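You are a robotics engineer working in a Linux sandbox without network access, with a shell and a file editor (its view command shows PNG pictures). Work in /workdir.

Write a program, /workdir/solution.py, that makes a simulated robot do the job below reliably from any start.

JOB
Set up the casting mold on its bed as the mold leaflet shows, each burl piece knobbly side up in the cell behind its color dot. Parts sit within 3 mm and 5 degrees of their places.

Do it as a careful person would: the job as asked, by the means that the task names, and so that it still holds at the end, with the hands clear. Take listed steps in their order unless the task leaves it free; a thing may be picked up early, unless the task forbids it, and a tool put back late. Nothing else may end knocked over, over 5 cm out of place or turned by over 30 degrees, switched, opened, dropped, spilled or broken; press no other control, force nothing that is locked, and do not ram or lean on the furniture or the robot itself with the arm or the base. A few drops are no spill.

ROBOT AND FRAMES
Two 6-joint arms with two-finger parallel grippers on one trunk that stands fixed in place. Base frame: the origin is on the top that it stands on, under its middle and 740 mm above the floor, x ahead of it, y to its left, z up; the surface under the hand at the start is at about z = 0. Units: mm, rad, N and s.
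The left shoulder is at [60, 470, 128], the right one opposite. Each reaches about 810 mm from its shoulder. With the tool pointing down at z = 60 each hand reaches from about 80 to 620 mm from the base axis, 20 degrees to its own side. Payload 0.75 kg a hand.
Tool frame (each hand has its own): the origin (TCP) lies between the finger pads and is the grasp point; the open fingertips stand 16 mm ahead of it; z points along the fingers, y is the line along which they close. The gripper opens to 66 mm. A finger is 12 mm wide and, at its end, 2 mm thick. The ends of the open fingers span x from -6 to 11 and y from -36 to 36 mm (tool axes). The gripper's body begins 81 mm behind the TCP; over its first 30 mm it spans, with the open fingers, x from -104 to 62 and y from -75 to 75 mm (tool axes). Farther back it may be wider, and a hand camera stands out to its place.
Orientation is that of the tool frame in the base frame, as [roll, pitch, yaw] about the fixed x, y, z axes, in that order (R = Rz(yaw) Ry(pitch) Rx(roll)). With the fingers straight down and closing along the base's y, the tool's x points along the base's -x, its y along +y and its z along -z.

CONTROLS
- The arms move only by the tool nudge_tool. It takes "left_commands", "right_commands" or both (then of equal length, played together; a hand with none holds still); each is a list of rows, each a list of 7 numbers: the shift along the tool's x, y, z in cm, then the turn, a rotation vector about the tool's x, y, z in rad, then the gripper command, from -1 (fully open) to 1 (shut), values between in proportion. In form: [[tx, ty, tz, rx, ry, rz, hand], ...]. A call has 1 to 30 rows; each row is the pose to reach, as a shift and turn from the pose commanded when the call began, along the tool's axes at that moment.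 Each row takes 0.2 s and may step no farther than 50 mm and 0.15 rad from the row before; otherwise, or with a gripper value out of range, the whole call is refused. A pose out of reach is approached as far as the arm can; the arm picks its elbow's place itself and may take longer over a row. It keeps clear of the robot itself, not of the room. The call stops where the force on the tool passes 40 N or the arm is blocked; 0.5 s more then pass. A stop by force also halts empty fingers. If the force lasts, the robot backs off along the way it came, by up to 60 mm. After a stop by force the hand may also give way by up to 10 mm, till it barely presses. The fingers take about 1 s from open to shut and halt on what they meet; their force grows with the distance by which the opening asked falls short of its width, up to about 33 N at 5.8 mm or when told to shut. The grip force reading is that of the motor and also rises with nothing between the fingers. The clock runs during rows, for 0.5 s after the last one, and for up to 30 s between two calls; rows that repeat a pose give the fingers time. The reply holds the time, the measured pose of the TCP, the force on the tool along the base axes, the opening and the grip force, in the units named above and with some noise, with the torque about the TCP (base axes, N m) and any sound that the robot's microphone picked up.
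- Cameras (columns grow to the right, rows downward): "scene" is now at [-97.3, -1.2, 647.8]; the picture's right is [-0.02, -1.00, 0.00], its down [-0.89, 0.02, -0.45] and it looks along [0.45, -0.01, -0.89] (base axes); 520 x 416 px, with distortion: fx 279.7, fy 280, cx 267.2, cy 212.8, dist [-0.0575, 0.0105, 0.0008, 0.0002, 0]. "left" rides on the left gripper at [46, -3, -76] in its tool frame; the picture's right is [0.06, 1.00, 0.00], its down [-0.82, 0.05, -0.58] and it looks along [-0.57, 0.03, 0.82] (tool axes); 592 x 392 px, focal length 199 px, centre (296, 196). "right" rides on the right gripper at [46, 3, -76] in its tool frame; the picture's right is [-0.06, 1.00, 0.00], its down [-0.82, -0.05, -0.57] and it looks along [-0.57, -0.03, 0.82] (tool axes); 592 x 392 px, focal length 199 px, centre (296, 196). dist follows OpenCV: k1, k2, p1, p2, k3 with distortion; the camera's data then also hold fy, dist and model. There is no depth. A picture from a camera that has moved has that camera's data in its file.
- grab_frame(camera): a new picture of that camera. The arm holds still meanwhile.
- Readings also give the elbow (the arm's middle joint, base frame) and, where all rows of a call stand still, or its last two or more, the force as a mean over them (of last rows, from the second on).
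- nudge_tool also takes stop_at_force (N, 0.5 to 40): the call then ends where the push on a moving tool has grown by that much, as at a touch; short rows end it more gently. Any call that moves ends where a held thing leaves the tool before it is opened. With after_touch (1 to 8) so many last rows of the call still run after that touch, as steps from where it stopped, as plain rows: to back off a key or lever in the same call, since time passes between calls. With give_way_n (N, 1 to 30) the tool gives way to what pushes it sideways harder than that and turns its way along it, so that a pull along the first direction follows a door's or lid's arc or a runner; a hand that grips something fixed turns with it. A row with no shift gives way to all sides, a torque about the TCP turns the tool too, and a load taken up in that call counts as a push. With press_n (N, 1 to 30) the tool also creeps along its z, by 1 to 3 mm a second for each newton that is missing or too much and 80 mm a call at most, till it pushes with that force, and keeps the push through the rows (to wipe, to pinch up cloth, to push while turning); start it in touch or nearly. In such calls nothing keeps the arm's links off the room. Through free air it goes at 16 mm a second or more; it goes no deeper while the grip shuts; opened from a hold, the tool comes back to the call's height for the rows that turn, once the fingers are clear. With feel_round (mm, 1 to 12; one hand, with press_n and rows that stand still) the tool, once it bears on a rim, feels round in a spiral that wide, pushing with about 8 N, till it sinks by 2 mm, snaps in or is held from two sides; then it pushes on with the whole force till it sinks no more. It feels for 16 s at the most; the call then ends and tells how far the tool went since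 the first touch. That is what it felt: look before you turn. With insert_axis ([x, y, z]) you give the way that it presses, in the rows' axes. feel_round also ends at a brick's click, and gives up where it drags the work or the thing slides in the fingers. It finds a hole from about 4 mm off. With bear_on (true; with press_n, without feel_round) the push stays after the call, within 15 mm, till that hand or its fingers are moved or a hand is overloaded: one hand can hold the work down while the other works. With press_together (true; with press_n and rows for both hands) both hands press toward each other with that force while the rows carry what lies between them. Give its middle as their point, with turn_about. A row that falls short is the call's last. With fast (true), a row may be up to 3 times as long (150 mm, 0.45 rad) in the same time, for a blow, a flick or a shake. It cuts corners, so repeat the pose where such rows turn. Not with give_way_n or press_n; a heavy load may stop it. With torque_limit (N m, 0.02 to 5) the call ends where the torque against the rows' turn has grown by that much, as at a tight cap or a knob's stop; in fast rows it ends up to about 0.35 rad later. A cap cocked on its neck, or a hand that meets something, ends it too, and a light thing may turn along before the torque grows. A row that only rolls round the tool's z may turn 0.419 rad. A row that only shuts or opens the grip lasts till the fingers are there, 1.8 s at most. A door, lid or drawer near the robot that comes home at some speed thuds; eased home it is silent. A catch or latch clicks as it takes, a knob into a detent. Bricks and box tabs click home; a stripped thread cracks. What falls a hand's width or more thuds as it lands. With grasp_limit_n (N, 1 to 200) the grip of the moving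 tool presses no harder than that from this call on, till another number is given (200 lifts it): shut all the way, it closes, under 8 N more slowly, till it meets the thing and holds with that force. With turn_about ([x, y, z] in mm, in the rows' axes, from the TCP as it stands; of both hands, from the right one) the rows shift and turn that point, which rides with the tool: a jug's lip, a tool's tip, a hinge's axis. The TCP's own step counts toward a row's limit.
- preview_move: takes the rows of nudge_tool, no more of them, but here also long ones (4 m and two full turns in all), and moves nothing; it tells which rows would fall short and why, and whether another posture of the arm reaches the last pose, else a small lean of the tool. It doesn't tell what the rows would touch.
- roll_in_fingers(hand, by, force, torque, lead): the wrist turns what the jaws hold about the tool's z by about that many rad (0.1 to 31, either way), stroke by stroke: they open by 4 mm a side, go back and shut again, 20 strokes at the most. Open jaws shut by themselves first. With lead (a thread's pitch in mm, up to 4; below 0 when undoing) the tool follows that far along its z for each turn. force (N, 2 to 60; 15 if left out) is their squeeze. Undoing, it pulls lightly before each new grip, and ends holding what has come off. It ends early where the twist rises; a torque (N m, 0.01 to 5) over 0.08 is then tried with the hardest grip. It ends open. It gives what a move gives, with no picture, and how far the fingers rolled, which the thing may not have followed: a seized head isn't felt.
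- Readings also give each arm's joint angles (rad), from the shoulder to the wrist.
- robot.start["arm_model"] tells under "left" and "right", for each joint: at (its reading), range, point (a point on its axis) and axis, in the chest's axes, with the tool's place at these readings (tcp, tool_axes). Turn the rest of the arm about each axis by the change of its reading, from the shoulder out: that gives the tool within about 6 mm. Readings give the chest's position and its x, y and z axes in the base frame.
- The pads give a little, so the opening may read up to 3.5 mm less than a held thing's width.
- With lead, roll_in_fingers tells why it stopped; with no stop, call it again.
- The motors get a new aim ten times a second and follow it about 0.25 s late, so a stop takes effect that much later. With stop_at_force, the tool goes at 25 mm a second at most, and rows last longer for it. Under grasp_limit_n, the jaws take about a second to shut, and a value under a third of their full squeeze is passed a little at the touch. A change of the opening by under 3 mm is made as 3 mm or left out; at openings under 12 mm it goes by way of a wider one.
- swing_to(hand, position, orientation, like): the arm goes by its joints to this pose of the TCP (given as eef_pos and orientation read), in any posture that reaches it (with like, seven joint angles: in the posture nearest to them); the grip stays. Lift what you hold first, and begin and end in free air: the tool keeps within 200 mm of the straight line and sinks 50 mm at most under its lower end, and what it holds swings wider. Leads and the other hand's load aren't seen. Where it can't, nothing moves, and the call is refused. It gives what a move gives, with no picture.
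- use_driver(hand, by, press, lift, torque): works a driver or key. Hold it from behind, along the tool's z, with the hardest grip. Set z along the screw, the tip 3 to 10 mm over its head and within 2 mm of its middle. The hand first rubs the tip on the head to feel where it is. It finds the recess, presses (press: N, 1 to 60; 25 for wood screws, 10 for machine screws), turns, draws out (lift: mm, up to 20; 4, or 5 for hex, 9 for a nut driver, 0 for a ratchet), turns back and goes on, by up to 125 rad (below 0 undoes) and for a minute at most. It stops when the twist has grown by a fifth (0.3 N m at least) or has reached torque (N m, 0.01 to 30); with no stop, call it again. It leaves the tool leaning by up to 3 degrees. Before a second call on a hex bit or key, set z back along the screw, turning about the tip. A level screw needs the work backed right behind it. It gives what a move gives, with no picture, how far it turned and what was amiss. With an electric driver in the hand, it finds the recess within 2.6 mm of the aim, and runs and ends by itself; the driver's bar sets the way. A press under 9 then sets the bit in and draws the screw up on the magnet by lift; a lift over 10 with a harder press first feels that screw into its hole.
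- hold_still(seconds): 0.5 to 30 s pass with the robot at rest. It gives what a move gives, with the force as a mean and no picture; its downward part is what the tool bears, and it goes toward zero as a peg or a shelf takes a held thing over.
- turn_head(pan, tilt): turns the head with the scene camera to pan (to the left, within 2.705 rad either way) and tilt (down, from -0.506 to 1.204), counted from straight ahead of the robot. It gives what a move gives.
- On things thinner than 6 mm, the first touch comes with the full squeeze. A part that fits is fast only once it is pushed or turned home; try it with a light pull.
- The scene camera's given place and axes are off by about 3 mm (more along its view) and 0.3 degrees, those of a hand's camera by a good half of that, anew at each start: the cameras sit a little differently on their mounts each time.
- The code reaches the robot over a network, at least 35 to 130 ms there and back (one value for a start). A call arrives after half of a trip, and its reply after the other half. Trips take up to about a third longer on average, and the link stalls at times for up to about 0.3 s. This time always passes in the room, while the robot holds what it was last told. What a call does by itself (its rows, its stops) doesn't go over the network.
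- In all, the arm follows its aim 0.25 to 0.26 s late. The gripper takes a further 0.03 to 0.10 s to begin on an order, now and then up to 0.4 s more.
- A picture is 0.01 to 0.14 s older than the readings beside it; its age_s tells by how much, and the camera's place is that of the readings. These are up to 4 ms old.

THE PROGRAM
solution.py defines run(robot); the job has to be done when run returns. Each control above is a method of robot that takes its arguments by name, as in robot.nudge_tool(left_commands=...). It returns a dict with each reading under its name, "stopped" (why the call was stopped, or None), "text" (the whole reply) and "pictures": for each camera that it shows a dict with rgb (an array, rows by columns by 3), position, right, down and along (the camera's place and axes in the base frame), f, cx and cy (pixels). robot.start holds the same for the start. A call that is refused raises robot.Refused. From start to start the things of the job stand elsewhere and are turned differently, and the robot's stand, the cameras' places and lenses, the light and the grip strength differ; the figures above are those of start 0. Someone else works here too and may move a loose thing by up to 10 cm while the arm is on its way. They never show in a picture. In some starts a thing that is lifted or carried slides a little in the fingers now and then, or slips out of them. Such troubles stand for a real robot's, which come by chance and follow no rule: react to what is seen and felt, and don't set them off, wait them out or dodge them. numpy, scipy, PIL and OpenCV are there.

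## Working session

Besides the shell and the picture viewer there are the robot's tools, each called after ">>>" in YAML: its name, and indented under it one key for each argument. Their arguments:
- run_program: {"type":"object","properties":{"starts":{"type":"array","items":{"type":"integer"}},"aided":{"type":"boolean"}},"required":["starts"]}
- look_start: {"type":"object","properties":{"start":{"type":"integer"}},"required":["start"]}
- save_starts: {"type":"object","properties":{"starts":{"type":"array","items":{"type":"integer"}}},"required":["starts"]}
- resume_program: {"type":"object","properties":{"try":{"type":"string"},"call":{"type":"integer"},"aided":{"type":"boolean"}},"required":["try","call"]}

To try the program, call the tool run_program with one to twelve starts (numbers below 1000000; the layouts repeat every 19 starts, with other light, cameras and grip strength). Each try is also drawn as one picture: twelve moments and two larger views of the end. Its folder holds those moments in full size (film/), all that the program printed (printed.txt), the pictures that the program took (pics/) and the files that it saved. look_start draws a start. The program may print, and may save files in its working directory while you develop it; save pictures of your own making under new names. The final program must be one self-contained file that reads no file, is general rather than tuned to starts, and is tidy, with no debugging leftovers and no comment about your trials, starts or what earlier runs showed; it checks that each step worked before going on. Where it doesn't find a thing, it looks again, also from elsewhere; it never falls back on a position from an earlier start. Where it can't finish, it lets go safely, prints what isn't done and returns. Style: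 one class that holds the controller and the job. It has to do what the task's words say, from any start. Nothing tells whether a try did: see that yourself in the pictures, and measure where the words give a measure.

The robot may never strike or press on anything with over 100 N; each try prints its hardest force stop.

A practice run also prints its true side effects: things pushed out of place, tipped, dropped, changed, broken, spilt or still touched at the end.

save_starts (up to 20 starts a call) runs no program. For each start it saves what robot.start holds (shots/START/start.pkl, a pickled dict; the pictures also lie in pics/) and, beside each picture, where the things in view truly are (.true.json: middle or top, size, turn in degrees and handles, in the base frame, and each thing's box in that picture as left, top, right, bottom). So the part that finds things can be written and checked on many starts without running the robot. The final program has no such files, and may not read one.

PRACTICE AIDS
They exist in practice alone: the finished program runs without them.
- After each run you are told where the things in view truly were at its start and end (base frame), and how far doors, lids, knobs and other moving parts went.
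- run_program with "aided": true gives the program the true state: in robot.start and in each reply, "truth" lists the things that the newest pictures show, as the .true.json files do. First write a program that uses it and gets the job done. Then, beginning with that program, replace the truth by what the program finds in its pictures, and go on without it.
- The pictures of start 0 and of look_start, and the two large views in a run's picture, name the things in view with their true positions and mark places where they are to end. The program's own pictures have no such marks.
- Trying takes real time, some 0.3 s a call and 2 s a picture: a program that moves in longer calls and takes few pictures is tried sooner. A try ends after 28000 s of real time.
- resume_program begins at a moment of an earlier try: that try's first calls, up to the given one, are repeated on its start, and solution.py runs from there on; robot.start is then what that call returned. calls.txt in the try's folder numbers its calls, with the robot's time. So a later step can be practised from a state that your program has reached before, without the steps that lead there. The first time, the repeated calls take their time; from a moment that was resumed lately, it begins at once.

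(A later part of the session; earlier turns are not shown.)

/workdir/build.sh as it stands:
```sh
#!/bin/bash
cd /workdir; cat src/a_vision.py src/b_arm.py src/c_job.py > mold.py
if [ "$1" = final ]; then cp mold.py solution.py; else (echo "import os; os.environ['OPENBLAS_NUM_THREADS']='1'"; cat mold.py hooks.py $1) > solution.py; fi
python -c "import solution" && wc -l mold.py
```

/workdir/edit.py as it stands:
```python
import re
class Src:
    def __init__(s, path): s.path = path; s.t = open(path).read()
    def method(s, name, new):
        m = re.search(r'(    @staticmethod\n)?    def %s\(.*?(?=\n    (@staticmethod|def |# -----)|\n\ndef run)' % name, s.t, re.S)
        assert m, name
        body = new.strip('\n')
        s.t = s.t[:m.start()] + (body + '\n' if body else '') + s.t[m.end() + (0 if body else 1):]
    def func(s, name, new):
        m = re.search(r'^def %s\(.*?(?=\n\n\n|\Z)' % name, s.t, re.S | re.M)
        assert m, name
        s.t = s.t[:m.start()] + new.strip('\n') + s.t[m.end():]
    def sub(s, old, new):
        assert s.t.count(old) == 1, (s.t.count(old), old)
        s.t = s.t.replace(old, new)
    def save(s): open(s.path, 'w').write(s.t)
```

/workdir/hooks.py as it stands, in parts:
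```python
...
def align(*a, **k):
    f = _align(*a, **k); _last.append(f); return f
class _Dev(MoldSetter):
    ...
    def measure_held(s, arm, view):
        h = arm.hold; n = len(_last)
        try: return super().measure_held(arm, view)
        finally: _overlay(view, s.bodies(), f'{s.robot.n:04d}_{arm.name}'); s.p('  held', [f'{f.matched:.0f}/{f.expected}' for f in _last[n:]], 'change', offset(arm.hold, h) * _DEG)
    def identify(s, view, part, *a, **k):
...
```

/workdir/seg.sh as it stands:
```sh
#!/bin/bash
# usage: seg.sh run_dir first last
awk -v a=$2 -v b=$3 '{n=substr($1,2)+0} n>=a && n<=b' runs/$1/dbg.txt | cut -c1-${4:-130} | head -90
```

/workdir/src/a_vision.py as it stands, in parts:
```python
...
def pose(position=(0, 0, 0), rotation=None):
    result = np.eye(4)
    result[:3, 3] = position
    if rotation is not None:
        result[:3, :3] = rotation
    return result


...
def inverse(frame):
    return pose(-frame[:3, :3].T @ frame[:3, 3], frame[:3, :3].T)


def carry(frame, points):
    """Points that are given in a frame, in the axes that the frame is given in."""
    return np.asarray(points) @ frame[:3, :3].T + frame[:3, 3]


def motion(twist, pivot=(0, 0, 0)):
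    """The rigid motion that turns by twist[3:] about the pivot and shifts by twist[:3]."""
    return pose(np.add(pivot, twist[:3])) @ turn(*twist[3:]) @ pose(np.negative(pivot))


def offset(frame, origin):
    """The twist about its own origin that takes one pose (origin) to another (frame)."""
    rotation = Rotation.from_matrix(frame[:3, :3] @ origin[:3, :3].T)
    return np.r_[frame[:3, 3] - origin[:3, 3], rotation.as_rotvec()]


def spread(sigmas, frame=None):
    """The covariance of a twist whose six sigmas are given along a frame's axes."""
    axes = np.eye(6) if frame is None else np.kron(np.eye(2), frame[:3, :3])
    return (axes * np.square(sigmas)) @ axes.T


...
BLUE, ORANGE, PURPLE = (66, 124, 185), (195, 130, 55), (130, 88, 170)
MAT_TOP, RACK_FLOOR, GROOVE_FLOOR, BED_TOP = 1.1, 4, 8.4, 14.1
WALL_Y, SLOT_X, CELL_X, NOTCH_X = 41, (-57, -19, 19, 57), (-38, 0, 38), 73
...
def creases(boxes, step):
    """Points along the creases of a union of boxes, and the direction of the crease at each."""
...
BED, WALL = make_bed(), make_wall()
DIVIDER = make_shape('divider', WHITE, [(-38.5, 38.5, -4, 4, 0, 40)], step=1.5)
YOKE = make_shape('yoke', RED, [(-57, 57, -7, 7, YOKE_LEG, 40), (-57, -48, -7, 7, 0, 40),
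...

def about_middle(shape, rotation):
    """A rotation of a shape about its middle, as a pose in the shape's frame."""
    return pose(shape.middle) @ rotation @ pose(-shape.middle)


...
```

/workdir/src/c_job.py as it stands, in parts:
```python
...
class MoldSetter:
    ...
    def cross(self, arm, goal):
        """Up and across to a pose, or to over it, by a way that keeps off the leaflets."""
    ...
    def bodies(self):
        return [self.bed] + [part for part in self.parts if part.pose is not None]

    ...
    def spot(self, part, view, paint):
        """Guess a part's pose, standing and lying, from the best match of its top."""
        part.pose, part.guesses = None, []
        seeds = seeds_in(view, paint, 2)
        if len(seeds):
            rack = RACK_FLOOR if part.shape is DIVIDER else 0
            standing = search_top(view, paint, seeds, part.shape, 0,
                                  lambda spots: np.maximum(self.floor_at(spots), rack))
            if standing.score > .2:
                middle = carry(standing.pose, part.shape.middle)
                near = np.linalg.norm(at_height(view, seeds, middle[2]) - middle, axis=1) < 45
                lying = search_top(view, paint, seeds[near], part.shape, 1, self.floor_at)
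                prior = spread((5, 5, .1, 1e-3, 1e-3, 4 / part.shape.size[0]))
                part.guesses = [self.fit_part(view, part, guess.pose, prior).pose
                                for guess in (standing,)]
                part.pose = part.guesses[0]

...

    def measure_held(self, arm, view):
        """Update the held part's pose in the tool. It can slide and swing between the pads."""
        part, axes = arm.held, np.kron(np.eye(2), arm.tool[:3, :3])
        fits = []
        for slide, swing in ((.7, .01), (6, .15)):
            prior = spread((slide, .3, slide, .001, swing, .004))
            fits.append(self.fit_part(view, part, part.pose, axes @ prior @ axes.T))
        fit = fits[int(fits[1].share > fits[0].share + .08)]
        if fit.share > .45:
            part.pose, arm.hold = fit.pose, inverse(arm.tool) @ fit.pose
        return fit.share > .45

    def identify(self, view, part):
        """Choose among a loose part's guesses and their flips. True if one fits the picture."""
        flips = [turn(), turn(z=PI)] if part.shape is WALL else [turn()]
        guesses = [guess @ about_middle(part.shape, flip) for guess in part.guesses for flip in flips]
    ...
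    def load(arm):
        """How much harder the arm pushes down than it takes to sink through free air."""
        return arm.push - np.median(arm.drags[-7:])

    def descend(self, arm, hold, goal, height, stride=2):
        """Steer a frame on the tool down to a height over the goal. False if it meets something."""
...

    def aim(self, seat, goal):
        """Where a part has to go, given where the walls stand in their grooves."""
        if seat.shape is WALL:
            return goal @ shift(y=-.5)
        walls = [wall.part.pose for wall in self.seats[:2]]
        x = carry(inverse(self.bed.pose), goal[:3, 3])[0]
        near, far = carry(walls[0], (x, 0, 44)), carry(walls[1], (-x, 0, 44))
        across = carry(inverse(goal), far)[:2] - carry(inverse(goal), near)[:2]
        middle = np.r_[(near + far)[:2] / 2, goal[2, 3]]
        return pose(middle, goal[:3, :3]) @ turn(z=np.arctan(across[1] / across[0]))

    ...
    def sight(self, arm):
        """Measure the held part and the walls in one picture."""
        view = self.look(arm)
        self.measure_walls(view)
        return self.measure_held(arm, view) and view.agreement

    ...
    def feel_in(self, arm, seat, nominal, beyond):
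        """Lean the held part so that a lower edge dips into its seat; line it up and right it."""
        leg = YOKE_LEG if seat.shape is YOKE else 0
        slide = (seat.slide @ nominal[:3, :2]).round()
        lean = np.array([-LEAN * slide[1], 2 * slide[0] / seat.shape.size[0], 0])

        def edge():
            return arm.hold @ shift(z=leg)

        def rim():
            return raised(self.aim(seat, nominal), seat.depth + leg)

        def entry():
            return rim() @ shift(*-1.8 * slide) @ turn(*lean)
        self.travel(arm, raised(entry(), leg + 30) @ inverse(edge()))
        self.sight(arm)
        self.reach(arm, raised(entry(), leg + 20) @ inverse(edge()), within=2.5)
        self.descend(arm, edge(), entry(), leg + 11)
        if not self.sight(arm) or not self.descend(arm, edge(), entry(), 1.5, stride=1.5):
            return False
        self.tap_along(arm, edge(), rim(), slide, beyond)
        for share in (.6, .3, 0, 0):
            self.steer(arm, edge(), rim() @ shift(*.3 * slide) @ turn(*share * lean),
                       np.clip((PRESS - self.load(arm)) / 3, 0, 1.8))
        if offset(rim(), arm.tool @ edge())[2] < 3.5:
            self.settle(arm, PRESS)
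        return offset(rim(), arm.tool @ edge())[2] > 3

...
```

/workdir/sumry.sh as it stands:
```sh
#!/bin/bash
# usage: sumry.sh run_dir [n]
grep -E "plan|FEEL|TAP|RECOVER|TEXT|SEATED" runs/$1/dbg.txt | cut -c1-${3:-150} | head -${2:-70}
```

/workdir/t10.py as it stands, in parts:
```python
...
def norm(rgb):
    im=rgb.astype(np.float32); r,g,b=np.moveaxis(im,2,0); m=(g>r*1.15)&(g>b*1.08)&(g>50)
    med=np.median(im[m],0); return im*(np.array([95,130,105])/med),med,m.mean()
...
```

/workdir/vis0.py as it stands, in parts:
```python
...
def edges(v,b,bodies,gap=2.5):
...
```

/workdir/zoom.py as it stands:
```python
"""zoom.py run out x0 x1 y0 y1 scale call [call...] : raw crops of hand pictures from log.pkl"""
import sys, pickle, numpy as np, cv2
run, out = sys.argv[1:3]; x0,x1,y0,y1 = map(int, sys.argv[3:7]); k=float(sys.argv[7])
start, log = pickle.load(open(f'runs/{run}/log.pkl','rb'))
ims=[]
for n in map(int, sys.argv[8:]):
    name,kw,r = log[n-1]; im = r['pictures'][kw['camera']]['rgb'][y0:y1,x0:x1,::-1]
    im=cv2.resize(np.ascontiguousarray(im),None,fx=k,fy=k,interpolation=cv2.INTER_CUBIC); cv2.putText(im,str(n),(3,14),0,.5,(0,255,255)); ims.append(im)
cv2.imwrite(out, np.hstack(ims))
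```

View /workdir/tmp/z.jpg

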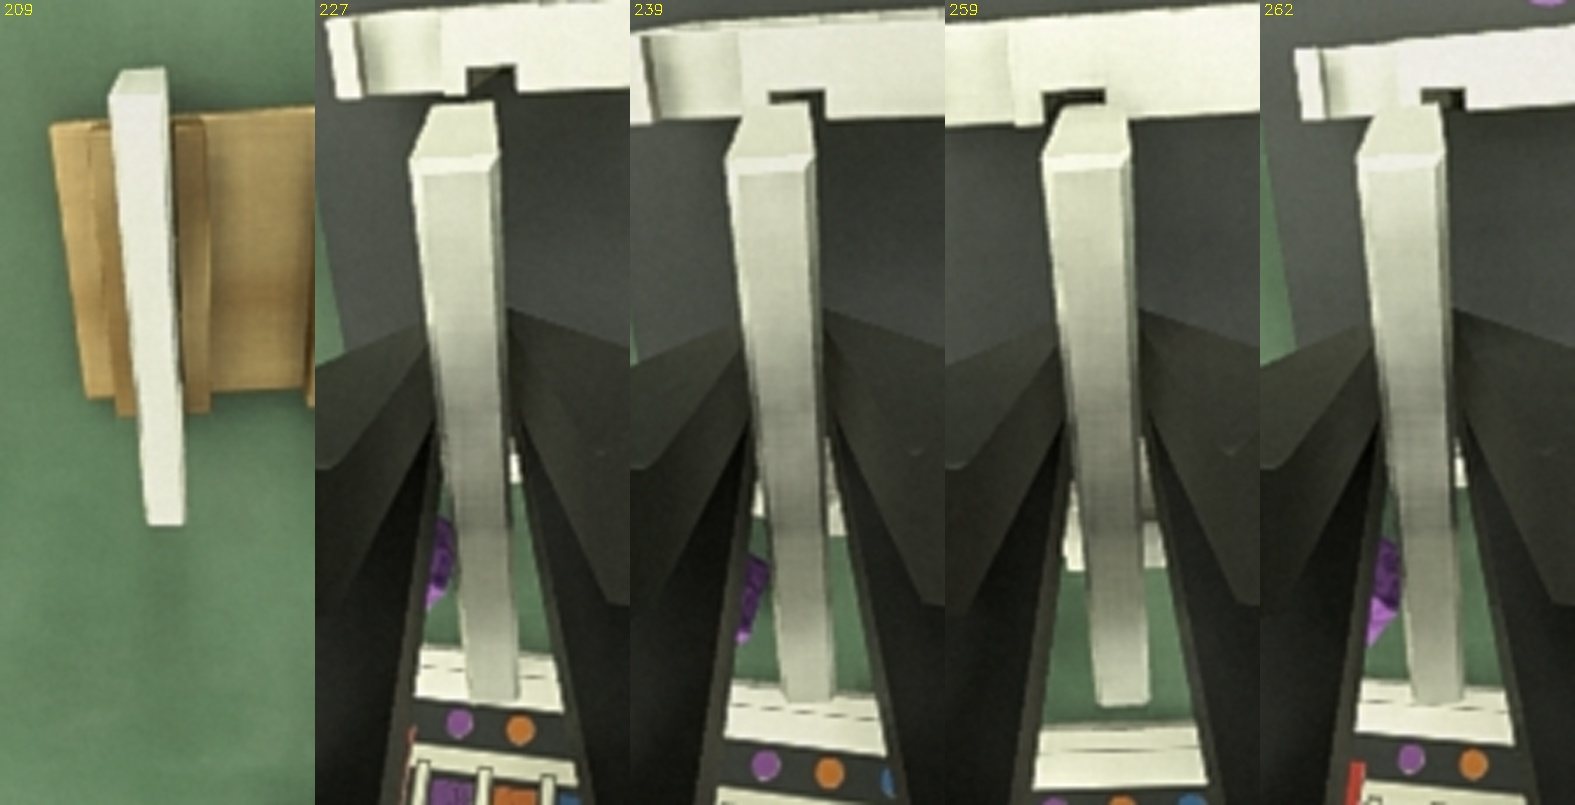

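```bash
cd /workdir && grep held runs/010_start1/printed.txt | head -3
python - <<'EOF'
from edit import Src
v=Src('src/a_vision.py')
v.sub("1.1, 4, 8.4, 14.1", "1.1, 5, 8.4, 14.1")
v.sub("[(-38.5, 38.5, -4, 4, 0, 40)], step=1.5)", "[(-38.5, 38.5, -4, 4, 0, 39)], step=1.5)  # up to its bevel")
v.sub("def about_middle(", '''def ends_only(shape):
    """The shape with only the creases that run across it, closely dotted."""
    points, directions = creases(shape.boxes, .5)
    keep = directions[:, 1] != 0
    return Record(**{**vars(shape), 'points': points[keep], 'directions': directions[keep]})


def about_middle(''')
v.save()
c=Src('src/c_job.py')
c.method('fit_part', '''
    def fit_part(self, view, part, guess, prior, shape=None, pivot=None):
        """The pose near the guess at which the part fits the picture best."""
        trial = Record(shape=shape or part.shape, pose=guess)
        pivot = carry(guess, part.shape.middle) if pivot is None else pivot
        others = [body for body in self.bodies() if body is not part]
        fit = align(view, [trial], [trial] + others, pivot, prior)
        fit.pose = motion(fit.twist, pivot) @ guess
        return fit
''')
c.method('measure_held', '''
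    def measure_held(self, arm, view):
        """Update the held part's pose in the tool. It can slide down and swing between the pads."""
        part = arm.held
        shape = part.shape if part.shape.kind in ('wall', 'burl') else ends_only(part.shape)
        level = np.cross(arm.tool[:3, 1], (0, 0, 1))
        level /= np.linalg.norm(level)
        pads = pose(rotation=np.c_[level, arm.tool[:3, 1], np.cross(level, arm.tool[:3, 1])])
        fits = [self.fit_part(view, part, part.pose, spread(sigmas, pads), shape, arm.tool[:3, 3])
                for sigmas in ((.5, .2, .4, .001, .006, .003), (1, .2, 5, .001, .08, .003))]
        fit = fits[int(fits[1].matched > 1.05 * fits[0].matched + 3)]
        if fit.share > .3:
            part.pose, arm.hold = fit.pose, inverse(arm.tool) @ fit.pose
        return fit.share > .3
''')
c.sub("""        if not self.sight(arm) or not self.descend(arm, edge(), entry(), 1.5, stride=1.5):
            return False""", """        if not self.sight(arm) or not self.descend(arm, edge(), entry(), 1.5, stride=1.5):
            return False""")
c.save()
h=Src('hooks.py')
h.sub("""'change', offset(arm.hold, h) * _DEG)""", """'change', offset(arm.hold, h) * _DEG, s.true_err(arm.held))""")
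h.sub("    def aim(", """    def true_err(s, part):
        if not s.robot.truth or part is None: return ''
        mid = carry(part.pose, part.shape.middle)
        c = [t for t in s.robot.truth if part.shape.kind in t['name'] and 'holder' not in t['name'] and 'middle' in t]
        if not c: return ''
        t = min(c, key=lambda t: np.linalg.norm(np.array(t['middle']) - mid))
        return 'truth-est', np.array(t['middle']) - mid, {k: v for k, v in t.items() if k not in ('name', 'middle', 'size', 'box')}
    def aim(""")
h.save()
EOF
./build.sh; python -c "
import json;d=json.load(open('shots/0/pics/000_scene.true.json'));print(str(d)[:600])" || ls shots/0 shots/0/pics
```

```text
[50 69s]   held ['102/134', '102/133'] change [ 0.79  0.49  0.88  0.05 -0.79 -0.07]
[53 76s]   held ['59/130', '95/113'] change [ 1.28 -0.26  5.85 -0.05  1.13  0.05]
[58 80s]   held ['109/118', '109/118'] change [ 0.16 -0.1  -0.43 -0.02  0.2   0.03]
1228 mold.py
{'time_s': 0.0, 'things': [{'name': 'slotted side wall', 'centre': [106.0, 113.0, 23.0], 'size': [170.0, 12.0, 46.0], 'yaw': -127.0, 'tilt': 0, 'foot_top_z': [0.0, 46.0], 'box': [188, 232, 250, 283]}, {'name': 'red clamp yoke', 'centre': [501.0, 302.0, 20.0], 'size': [14.0, 114.0, 40.0], 'yaw': 134.0, 'tilt': 0, 'foot_top_z': [0.0, 40.0], 'box': [149, 116, 179, 147]}, {'name': 'slotted side wall', 'centre': [214.0, 269.0, 23.0], 'size': [170.0, 12.0, 46.0], 'yaw': -102.0, 'tilt': 0, 'foot_top_z': [0.0, 46.0], 'box': [123, 205, 194, 229]}, {'name': 'red clamp yoke', 'centre': [349.0, 245.0, 20.
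```

>>> run_program:
  starts: [4]

```text
start 4: the program ran to its end; ended at 1056 s after 683 calls; force stops 0; side effects: none; picture: runs/015_start4/film.png
truly, at the start (base frame, mm): slotted side wall middle [258.0, 218.0, 23.0], turned -79.0 degrees; red clamp yoke middle [487.0, 367.0, 20.0], turned -46.0 degrees; slotted side wall middle [139.0, 72.0, 23.0], turned -109.0 degrees; red clamp yoke middle [384.0, 81.0, 20.0], turned 159.0 degrees; white mold divider middle [102.0, -56.0, 25.0], turned -87.0 degrees; white mold divider middle [105.0, -100.0, 25.0], turned -87.0 degrees; white mold divider middle [107.0, -144.0, 25.0], turned -87.0 degrees; white mold divider middle [110.0, -188.0, 25.0], turned -87.0 degrees; blue burl piece middle [402.0, -266.0, 17.0], turned -88.0 degrees; orange burl piece middle [210.0, -369.0, 17.0], turned 146.0 degrees; purple burl piece middle [360.0, -114.0, 17.0], turned 143.0 degrees; mold leaflet middle [523.0, 65.0, 133.0], turned -90.0 degrees; divider holder middle [106.0, -122.0, 8.0], turned -87.0 degrees
truly, at the end (base frame, mm): slotted side wall middle [216.0, -1.0, 37.0], turned -90.0 degrees; red clamp yoke middle [487.0, 367.0, 20.0], turned -46.0 degrees; slotted side wall middle [301.0, -1.0, 31.0], turned 90.0 degrees; red clamp yoke middle [384.0, 81.0, 20.0], turned 159.0 degrees; white mold divider middle [261.0, 18.0, 34.0], turned 90.0 degrees; white mold divider middle [261.0, 57.0, 34.0], turned 90.0 degrees; white mold divider middle [261.0, -19.0, 34.0], turned -90.0 degrees; white mold divider middle [261.0, -57.0, 34.0], turned -90.0 degrees; blue burl piece middle [260.0, 39.0, 31.0], turned -92.0 degrees; orange burl piece middle [210.0, -369.0, 17.0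], turned 146.0 degrees; purple burl piece middle [360.0, -114.0, 17.0], turned 143.0 degrees; white oil strainer middle [253.0, 490.0, 21.0], turned -90.0 degrees; red exhaust valve middle [253.0, 535.0, 17.0], turned -90.0 degrees; small steel washer middle [195.0, 555.0, 21.0], turned -90.0 degrees; short green vane middle [253.0, 580.0, 20.0], turned 0.0 degrees; pump parts board middle [225.0, 595.0, 12.0], turned -90.0 degrees
Trouble: the fingers missed the divider
Trouble: the blue burl piece is not in its seat
cpu 31.876045703
```

```bash
cd /workdir && ./sumry.sh 015_start4
```

```text
[35 55s] plan wall [252. 211.] left near wall cost 8 lean 10 w 12.0 0.1s
[38 60s] plan wall [252. 211.] left near wall cost 8 lean 10 w 12.0 0.1s
[88 142s]   TAP 13 calls -2.4 2.4 6.8 9.5 0.9 -0.2 => 0.7 1.1 0.9 9.6 0.9 0.1
[92 150s] FEEL near wall 0 True
[99 157s] SEATED near wall True 153/166 [-0.06 -0.33  0.48  0.16  0.23 -0.01]
[99 157s] plan wall [134.  67.] left far wall cost 10 lean 30 w 12.0 0.1s
[103 162s] plan wall [133.  68.] left far wall cost 19 lean 10 w 12.0 0.1s
[148 236s]   TAP 11 calls 1.2 1.7 7.4 9.4 -0.8 -0.2 => 0.4 1.4 2.5 9.5 -0.7 -0.2
[152 243s] FEEL far wall 0 True
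[158 249s] SEATED far wall True 142/150 [ 0.02 -0.24  0.86 -0.27 -0.36 -0.04]
[158 249s] plan divider [ 103. -192.] right divider 4 cost 8 lean 0 w 8.0 0.1s
[163 259s] plan divider [ 102. -193.] right divider 4 cost 8 lean 0 w 8.0 0.1s
[192 298s] FEEL divider 4 0 False
[202 310s] FEEL divider 4 0.4 False
[212 321s] FEEL divider 4 0 False
[230 346s] FEEL divider 4 0.8 False
[256 386s]   TAP 12 calls -0.1 -1.5 41.5 -9.9 0.0 0.2 => 0.5 1.1 35.5 -9.8 0.0 0.2
[260 395s] FEEL divider 4 -0.3 True
[279 421s] SEATED divider 4 True 83/96 [-0.14 -0.62 -0.1   0.33  0.4  -0.04]
[279 421s] plan divider [ 100. -148.] right divider 3 cost 8 lean 0 w 8.0 0.1s
[284 431s] plan divider [ 101. -151.] right divider 3 cost 8 lean 0 w 8.0 0.1s
[302 460s] RECOVER Trouble('the fingers missed the divider')
[307 473s] plan divider [ 101. -153.] right divider 3 cost 7 lean 0 w 8.0 0.1s
[310 482s] plan divider [ 101. -153.] right divider 3 cost 7 lean 0 w 8.0 0.1s
[349 541s] FEEL divider 3 0 False
[369 569s] FEEL divider 3 0.4 False
[394 608s]   TAP 13 calls -0.6 -3.1 42.1 -10.2 0.5 -0.0 => -0.3 0.7 34.7 -9.7 0.2 -0.2
[398 616s] FEEL divider 3 0 True
[417 643s] SEATED divider 3 True 85/96 [-0.16 -0.92  0.42  0.47  0.47 -0.09]
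[417 643s] plan divider [ 97. -65.] right divider 2 cost 19 lean -24 w 8.0 0.1s
[421 647s] plan divider [ 95. -67.] right divider 2 cost 21 lean -24 w 8.0 0.1s
[467 716s]   TAP 12 calls 0.9 -0.8 41.9 -9.7 -0.3 0.3 => -0.4 -1.0 32.7 -10.0 -0.0 0.1
[471 724s] FEEL divider 2 0 True
[492 754s] SEATED divider 2 True 85/94 [-0.03  0.66  1.75 -0.37  0.09  0.19]
[492 754s] plan divider [  94. -104.] right divider 1 cost 21 lean -24 w 8.0 0.0s
[497 762s] plan divider [  85. -113.] right divider 1 cost 22 lean -24 w 8.0 0.0s
[545 834s]   TAP 13 calls 0.8 -2.2 41.1 -9.8 0.0 0.1 => -0.3 -1.3 32.0 -9.8 0.2 0.1
[549 842s] FEEL divider 1 0 True
[596 920s]   TAP 12 calls 0.7 -1.4 41.8 -9.9 0.1 0.2 => 3.2 -1.0 39.3 -10.4 0.2 0.1
[600 928s] FEEL divider 1 0.4 True
[622 960s] SEATED divider 1 True 83/96 [-0.18  1.09  1.02 -0.64  0.13  0.42]
[622 960s] plan burl [ 393. -271.] right blue burl piece cost 34 lean 10 w 58.0 0.1s
[627 972s] plan burl [ 395. -273.] right blue burl piece cost 34 lean 10 w 58.0 0.1s
[680 1051s] SEATED blue burl piece False 14/51 [-0.75 -0.79  1.53  0.18  0.51  0.9 ]
[680 1051s] RECOVER Trouble('the blue burl piece is not in its seat')
```

```bash
cd /workdir && ls && wc -l src/*.py && cat build.sh && cat hooks.py
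```

```text
__pycache__
ba.py
build.sh
crop.py
dev0.py
edit.py
hooks.py
kin0.py
mold.py
mont.py
pics
plot.py
runs
seg.sh
shots
solution.py
src
start0
sumry.sh
t1.py
t10.py
t11.py
t12.py
t13.py
t14.py
t15.py
t16.py
t17.py
t18.py
t19.py
t2.py
t20.py
t21.py
t3.py
t4.py
t5.py
t6.py
t7.py
t8.py
t9.py
tmp
vis0.py
zoom.py
  429 src/a_vision.py
   88 src/b_arm.py
  711 src/c_job.py
 1228 total
#!/bin/bash
cd /workdir; cat src/a_vision.py src/b_arm.py src/c_job.py > mold.py
if [ "$1" = final ]; then cp mold.py solution.py; else (echo "import os; os.environ['OPENBLAS_NUM_THREADS']='1'"; cat mold.py hooks.py $1) > solution.py; fi
python -c "import solution" && wc -l mold.py


# ================================================================== DEV HOOKS
import sys as _sys, pickle as _pk, time as _tm, os as _os, traceback as _tb
np.set_printoptions(precision=2, suppress=True, linewidth=200)
_DEG = np.array([1, 1, 1, 57.3, 57.3, 57.3])
_f = None
def _log(*a):
    global _f
    if _f is None: _f = open('dbg.txt', 'w')
    print(*a, file=_f, flush=True)
class _Rec:
    def __init__(s, robot):
        s._r = robot; s.start = robot.start; s.Refused = robot.Refused; s.log = []; s.n = 0; s.truth = None; s.t = 0
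    def __getattr__(s, name):
        def call(**kw):
            s.n += 1
            r = getattr(s._r, name)(**kw); s.log.append((name, kw, r)); s.truth = r.get('truth', s.truth); s.t = r.get('time', s.t)
            if r.get('stopped') or 'sound' in r.get('text', '').lower() or 'short' in r.get('text', '').lower(): _log(f'[{s.n}] TEXT', r['text'][:330].replace('\n', ' | '))
            return r
        return call
def _overlay(view, bodies, name):
    im = cv2.resize(view.image[..., ::-1].clip(0, 255).astype(np.uint8), None, fx=2, fy=2, interpolation=cv2.INTER_CUBIC)
    for b in bodies:
        for u in visible_edges(view, [b], bodies).pixels:
            cv2.circle(im, tuple(((u + .5) * 32 - 8).astype(int)), 12, (0, 0, 255) if b.shape is not YOKE else (255, 255, 0), -1, cv2.LINE_AA, 4)
    cv2.drawContours(im, [c * 2 for c in cv2.findContours(np.uint8(view.clear < .5), cv2.RETR_LIST, cv2.CHAIN_APPROX_NONE)[0]], -1, (0, 160, 160), 1)
    _os.makedirs('dbg', exist_ok=True); cv2.imwrite(f'dbg/{name}.jpg', im, [cv2.IMWRITE_JPEG_QUALITY, 88])
_align = align
_last = []
def align(*a, **k):
    f = _align(*a, **k); _last.append(f); return f
class _Dev(MoldSetter):
    def p(s, *a): _log(f'[{s.robot.n} {s.robot.t:.0f}s]', *a)
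    def survey(s, *a, **k):
        r = super().survey(*a, **k); _overlay(s.scene, s.bodies(), f'{s.robot.n:04d}_scene')
        s.p('survey', s.bed.pose[:2, 3], [(q.shape.kind, None if q.pose is None else (carry(q.pose, q.shape.middle).round().astype(int).tolist(), round(q.pose[2, 2]))) for q in s.parts if q.seat is None]); return r
    def look(s, arm, *a, **k):
        s.view = None
        try: return super().look(arm, *a, **k)
        finally: _overlay(s.view, s.bodies(), f'{s.robot.n:04d}_{arm.name}')
    def calibrate(s, arm, view):
        s.view = view; ok = super().calibrate(arm, view); f = _last[-1]
        s.p('  cal', arm.name, bool(ok), f'{f.matched:.0f}/{f.expected}', f.twist * _DEG); return ok
    def measure_held(s, arm, view):
        h = arm.hold; n = len(_last)
        try: return super().measure_held(arm, view)
        finally: _overlay(view, s.bodies(), f'{s.robot.n:04d}_{arm.name}'); s.p('  held', [f'{f.matched:.0f}/{f.expected}' for f in _last[n:]], 'change', offset(arm.hold, h) * _DEG, s.true_err(arm.held))
    def identify(s, view, part, *a, **k):
        h = part.pose; n = len(_last); ok = super().identify(view, part, *a, **k)
        s.p('  ident', part.shape.kind, ok, [f'{f.matched:.0f}/{f.expected}' for f in _last[n:]], offset(part.pose, h) * _DEG, 'z %.1f up' % part.pose[2, 3], part.pose[:3, 2] * 57.3)
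        _overlay(view, s.bodies(), f'{s.robot.n:04d}_id'); return ok
    def plan(s, *a, **k):
        t = _tm.process_time(); q = super().plan(*a, **k)
        s.p('plan', q.part.shape.kind, q.part.pose[:2, 3].round(), q.arm.name, q.seat.name if q.seat else q.goal[:2, 3], 'cost %.0f' % q.cost, 'lean %.0f' % np.degrees(np.arcsin(-q.grasp.tool[2, 0])), 'w', q.grasp.width, '%.1fs' % (_tm.process_time() - t)); return q
    def creep(s, arm, *tw, **k):
        twist = np.sum(tw, 0)
        try: super().creep(arm, *tw, **k)
        finally:
            e = offset(inverse(s.ref) @ arm.held.pose, np.eye(4)) * _DEG if arm.held and getattr(s, 'ref', None) is not None else offset(arm.tool, s.tgoal) * _DEG
            s.p('    creep', *('%.1f' % v for v in twist * _DEG), '->', *('%.1f' % v for v in e), 'load %.1f' % s.load(arm))
    def descend(s, arm, hold, goal, *a, **k):
        s.tgoal = goal @ inverse(hold); s.p('   descend', a, k); return super().descend(arm, hold, goal, *a, **k)
    def feel_in(s, arm, seat, nominal, bias):
        s.ref = s.aim(seat, nominal); r = super().feel_in(arm, seat, nominal, bias); s.p('FEEL', seat.name, bias, r); return r
    def tap_along(s, arm, *a):
        e = lambda: ' '.join('%.1f' % v for v in offset(inverse(s.ref) @ arm.held.pose, np.eye(4)) * _DEG)
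        n = s.robot.n; e0 = e(); super().tap_along(arm, *a); s.p('  TAP', s.robot.n - n, 'calls', e0, '=>', e())
    def true_err(s, part):
        if not s.robot.truth or part is None: return ''
        mid = carry(part.pose, part.shape.middle)
        c = [t for t in s.robot.truth if part.shape.kind in t['name'] and 'holder' not in t['name'] and 'middle' in t]
        if not c: return ''
        t = min(c, key=lambda t: np.linalg.norm(np.array(t['middle']) - mid))
        return 'truth-est', np.array(t['middle']) - mid, {k: v for k, v in t.items() if k not in ('name', 'middle', 'size', 'box')}
    def aim(s, seat, nominal):
        s.ref = super().aim(seat, nominal); return s.ref
    def recover(s, *a, **k):
        s.p('RECOVER', repr(_sys.exc_info()[1])); s.ref = None; return super().recover(*a, **k)
    def is_seated(s, view, part, seat, *a, **k):
        ok = super().is_seated(view, part, seat, *a, **k); f = _last[-1]
        s.p('SEATED', seat.name, ok, f'{f.matched:.0f}/{f.expected}', min((offset(inverse(g) @ part.pose, np.eye(4)) * _DEG for g in s.alike(part.shape, seat.pose)), key=np.linalg.norm))
        _overlay(view, s.bodies(), f'{s.robot.n:04d}_seat'); return ok
def run(robot):
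    cv2.setNumThreads(1); r = _Rec(robot); job = _Dev(r)
    try: job.run()
    finally:
        _pk.dump((r.start, r.log), open('log.pkl', 'wb')); print('cpu', _tm.process_time())
```

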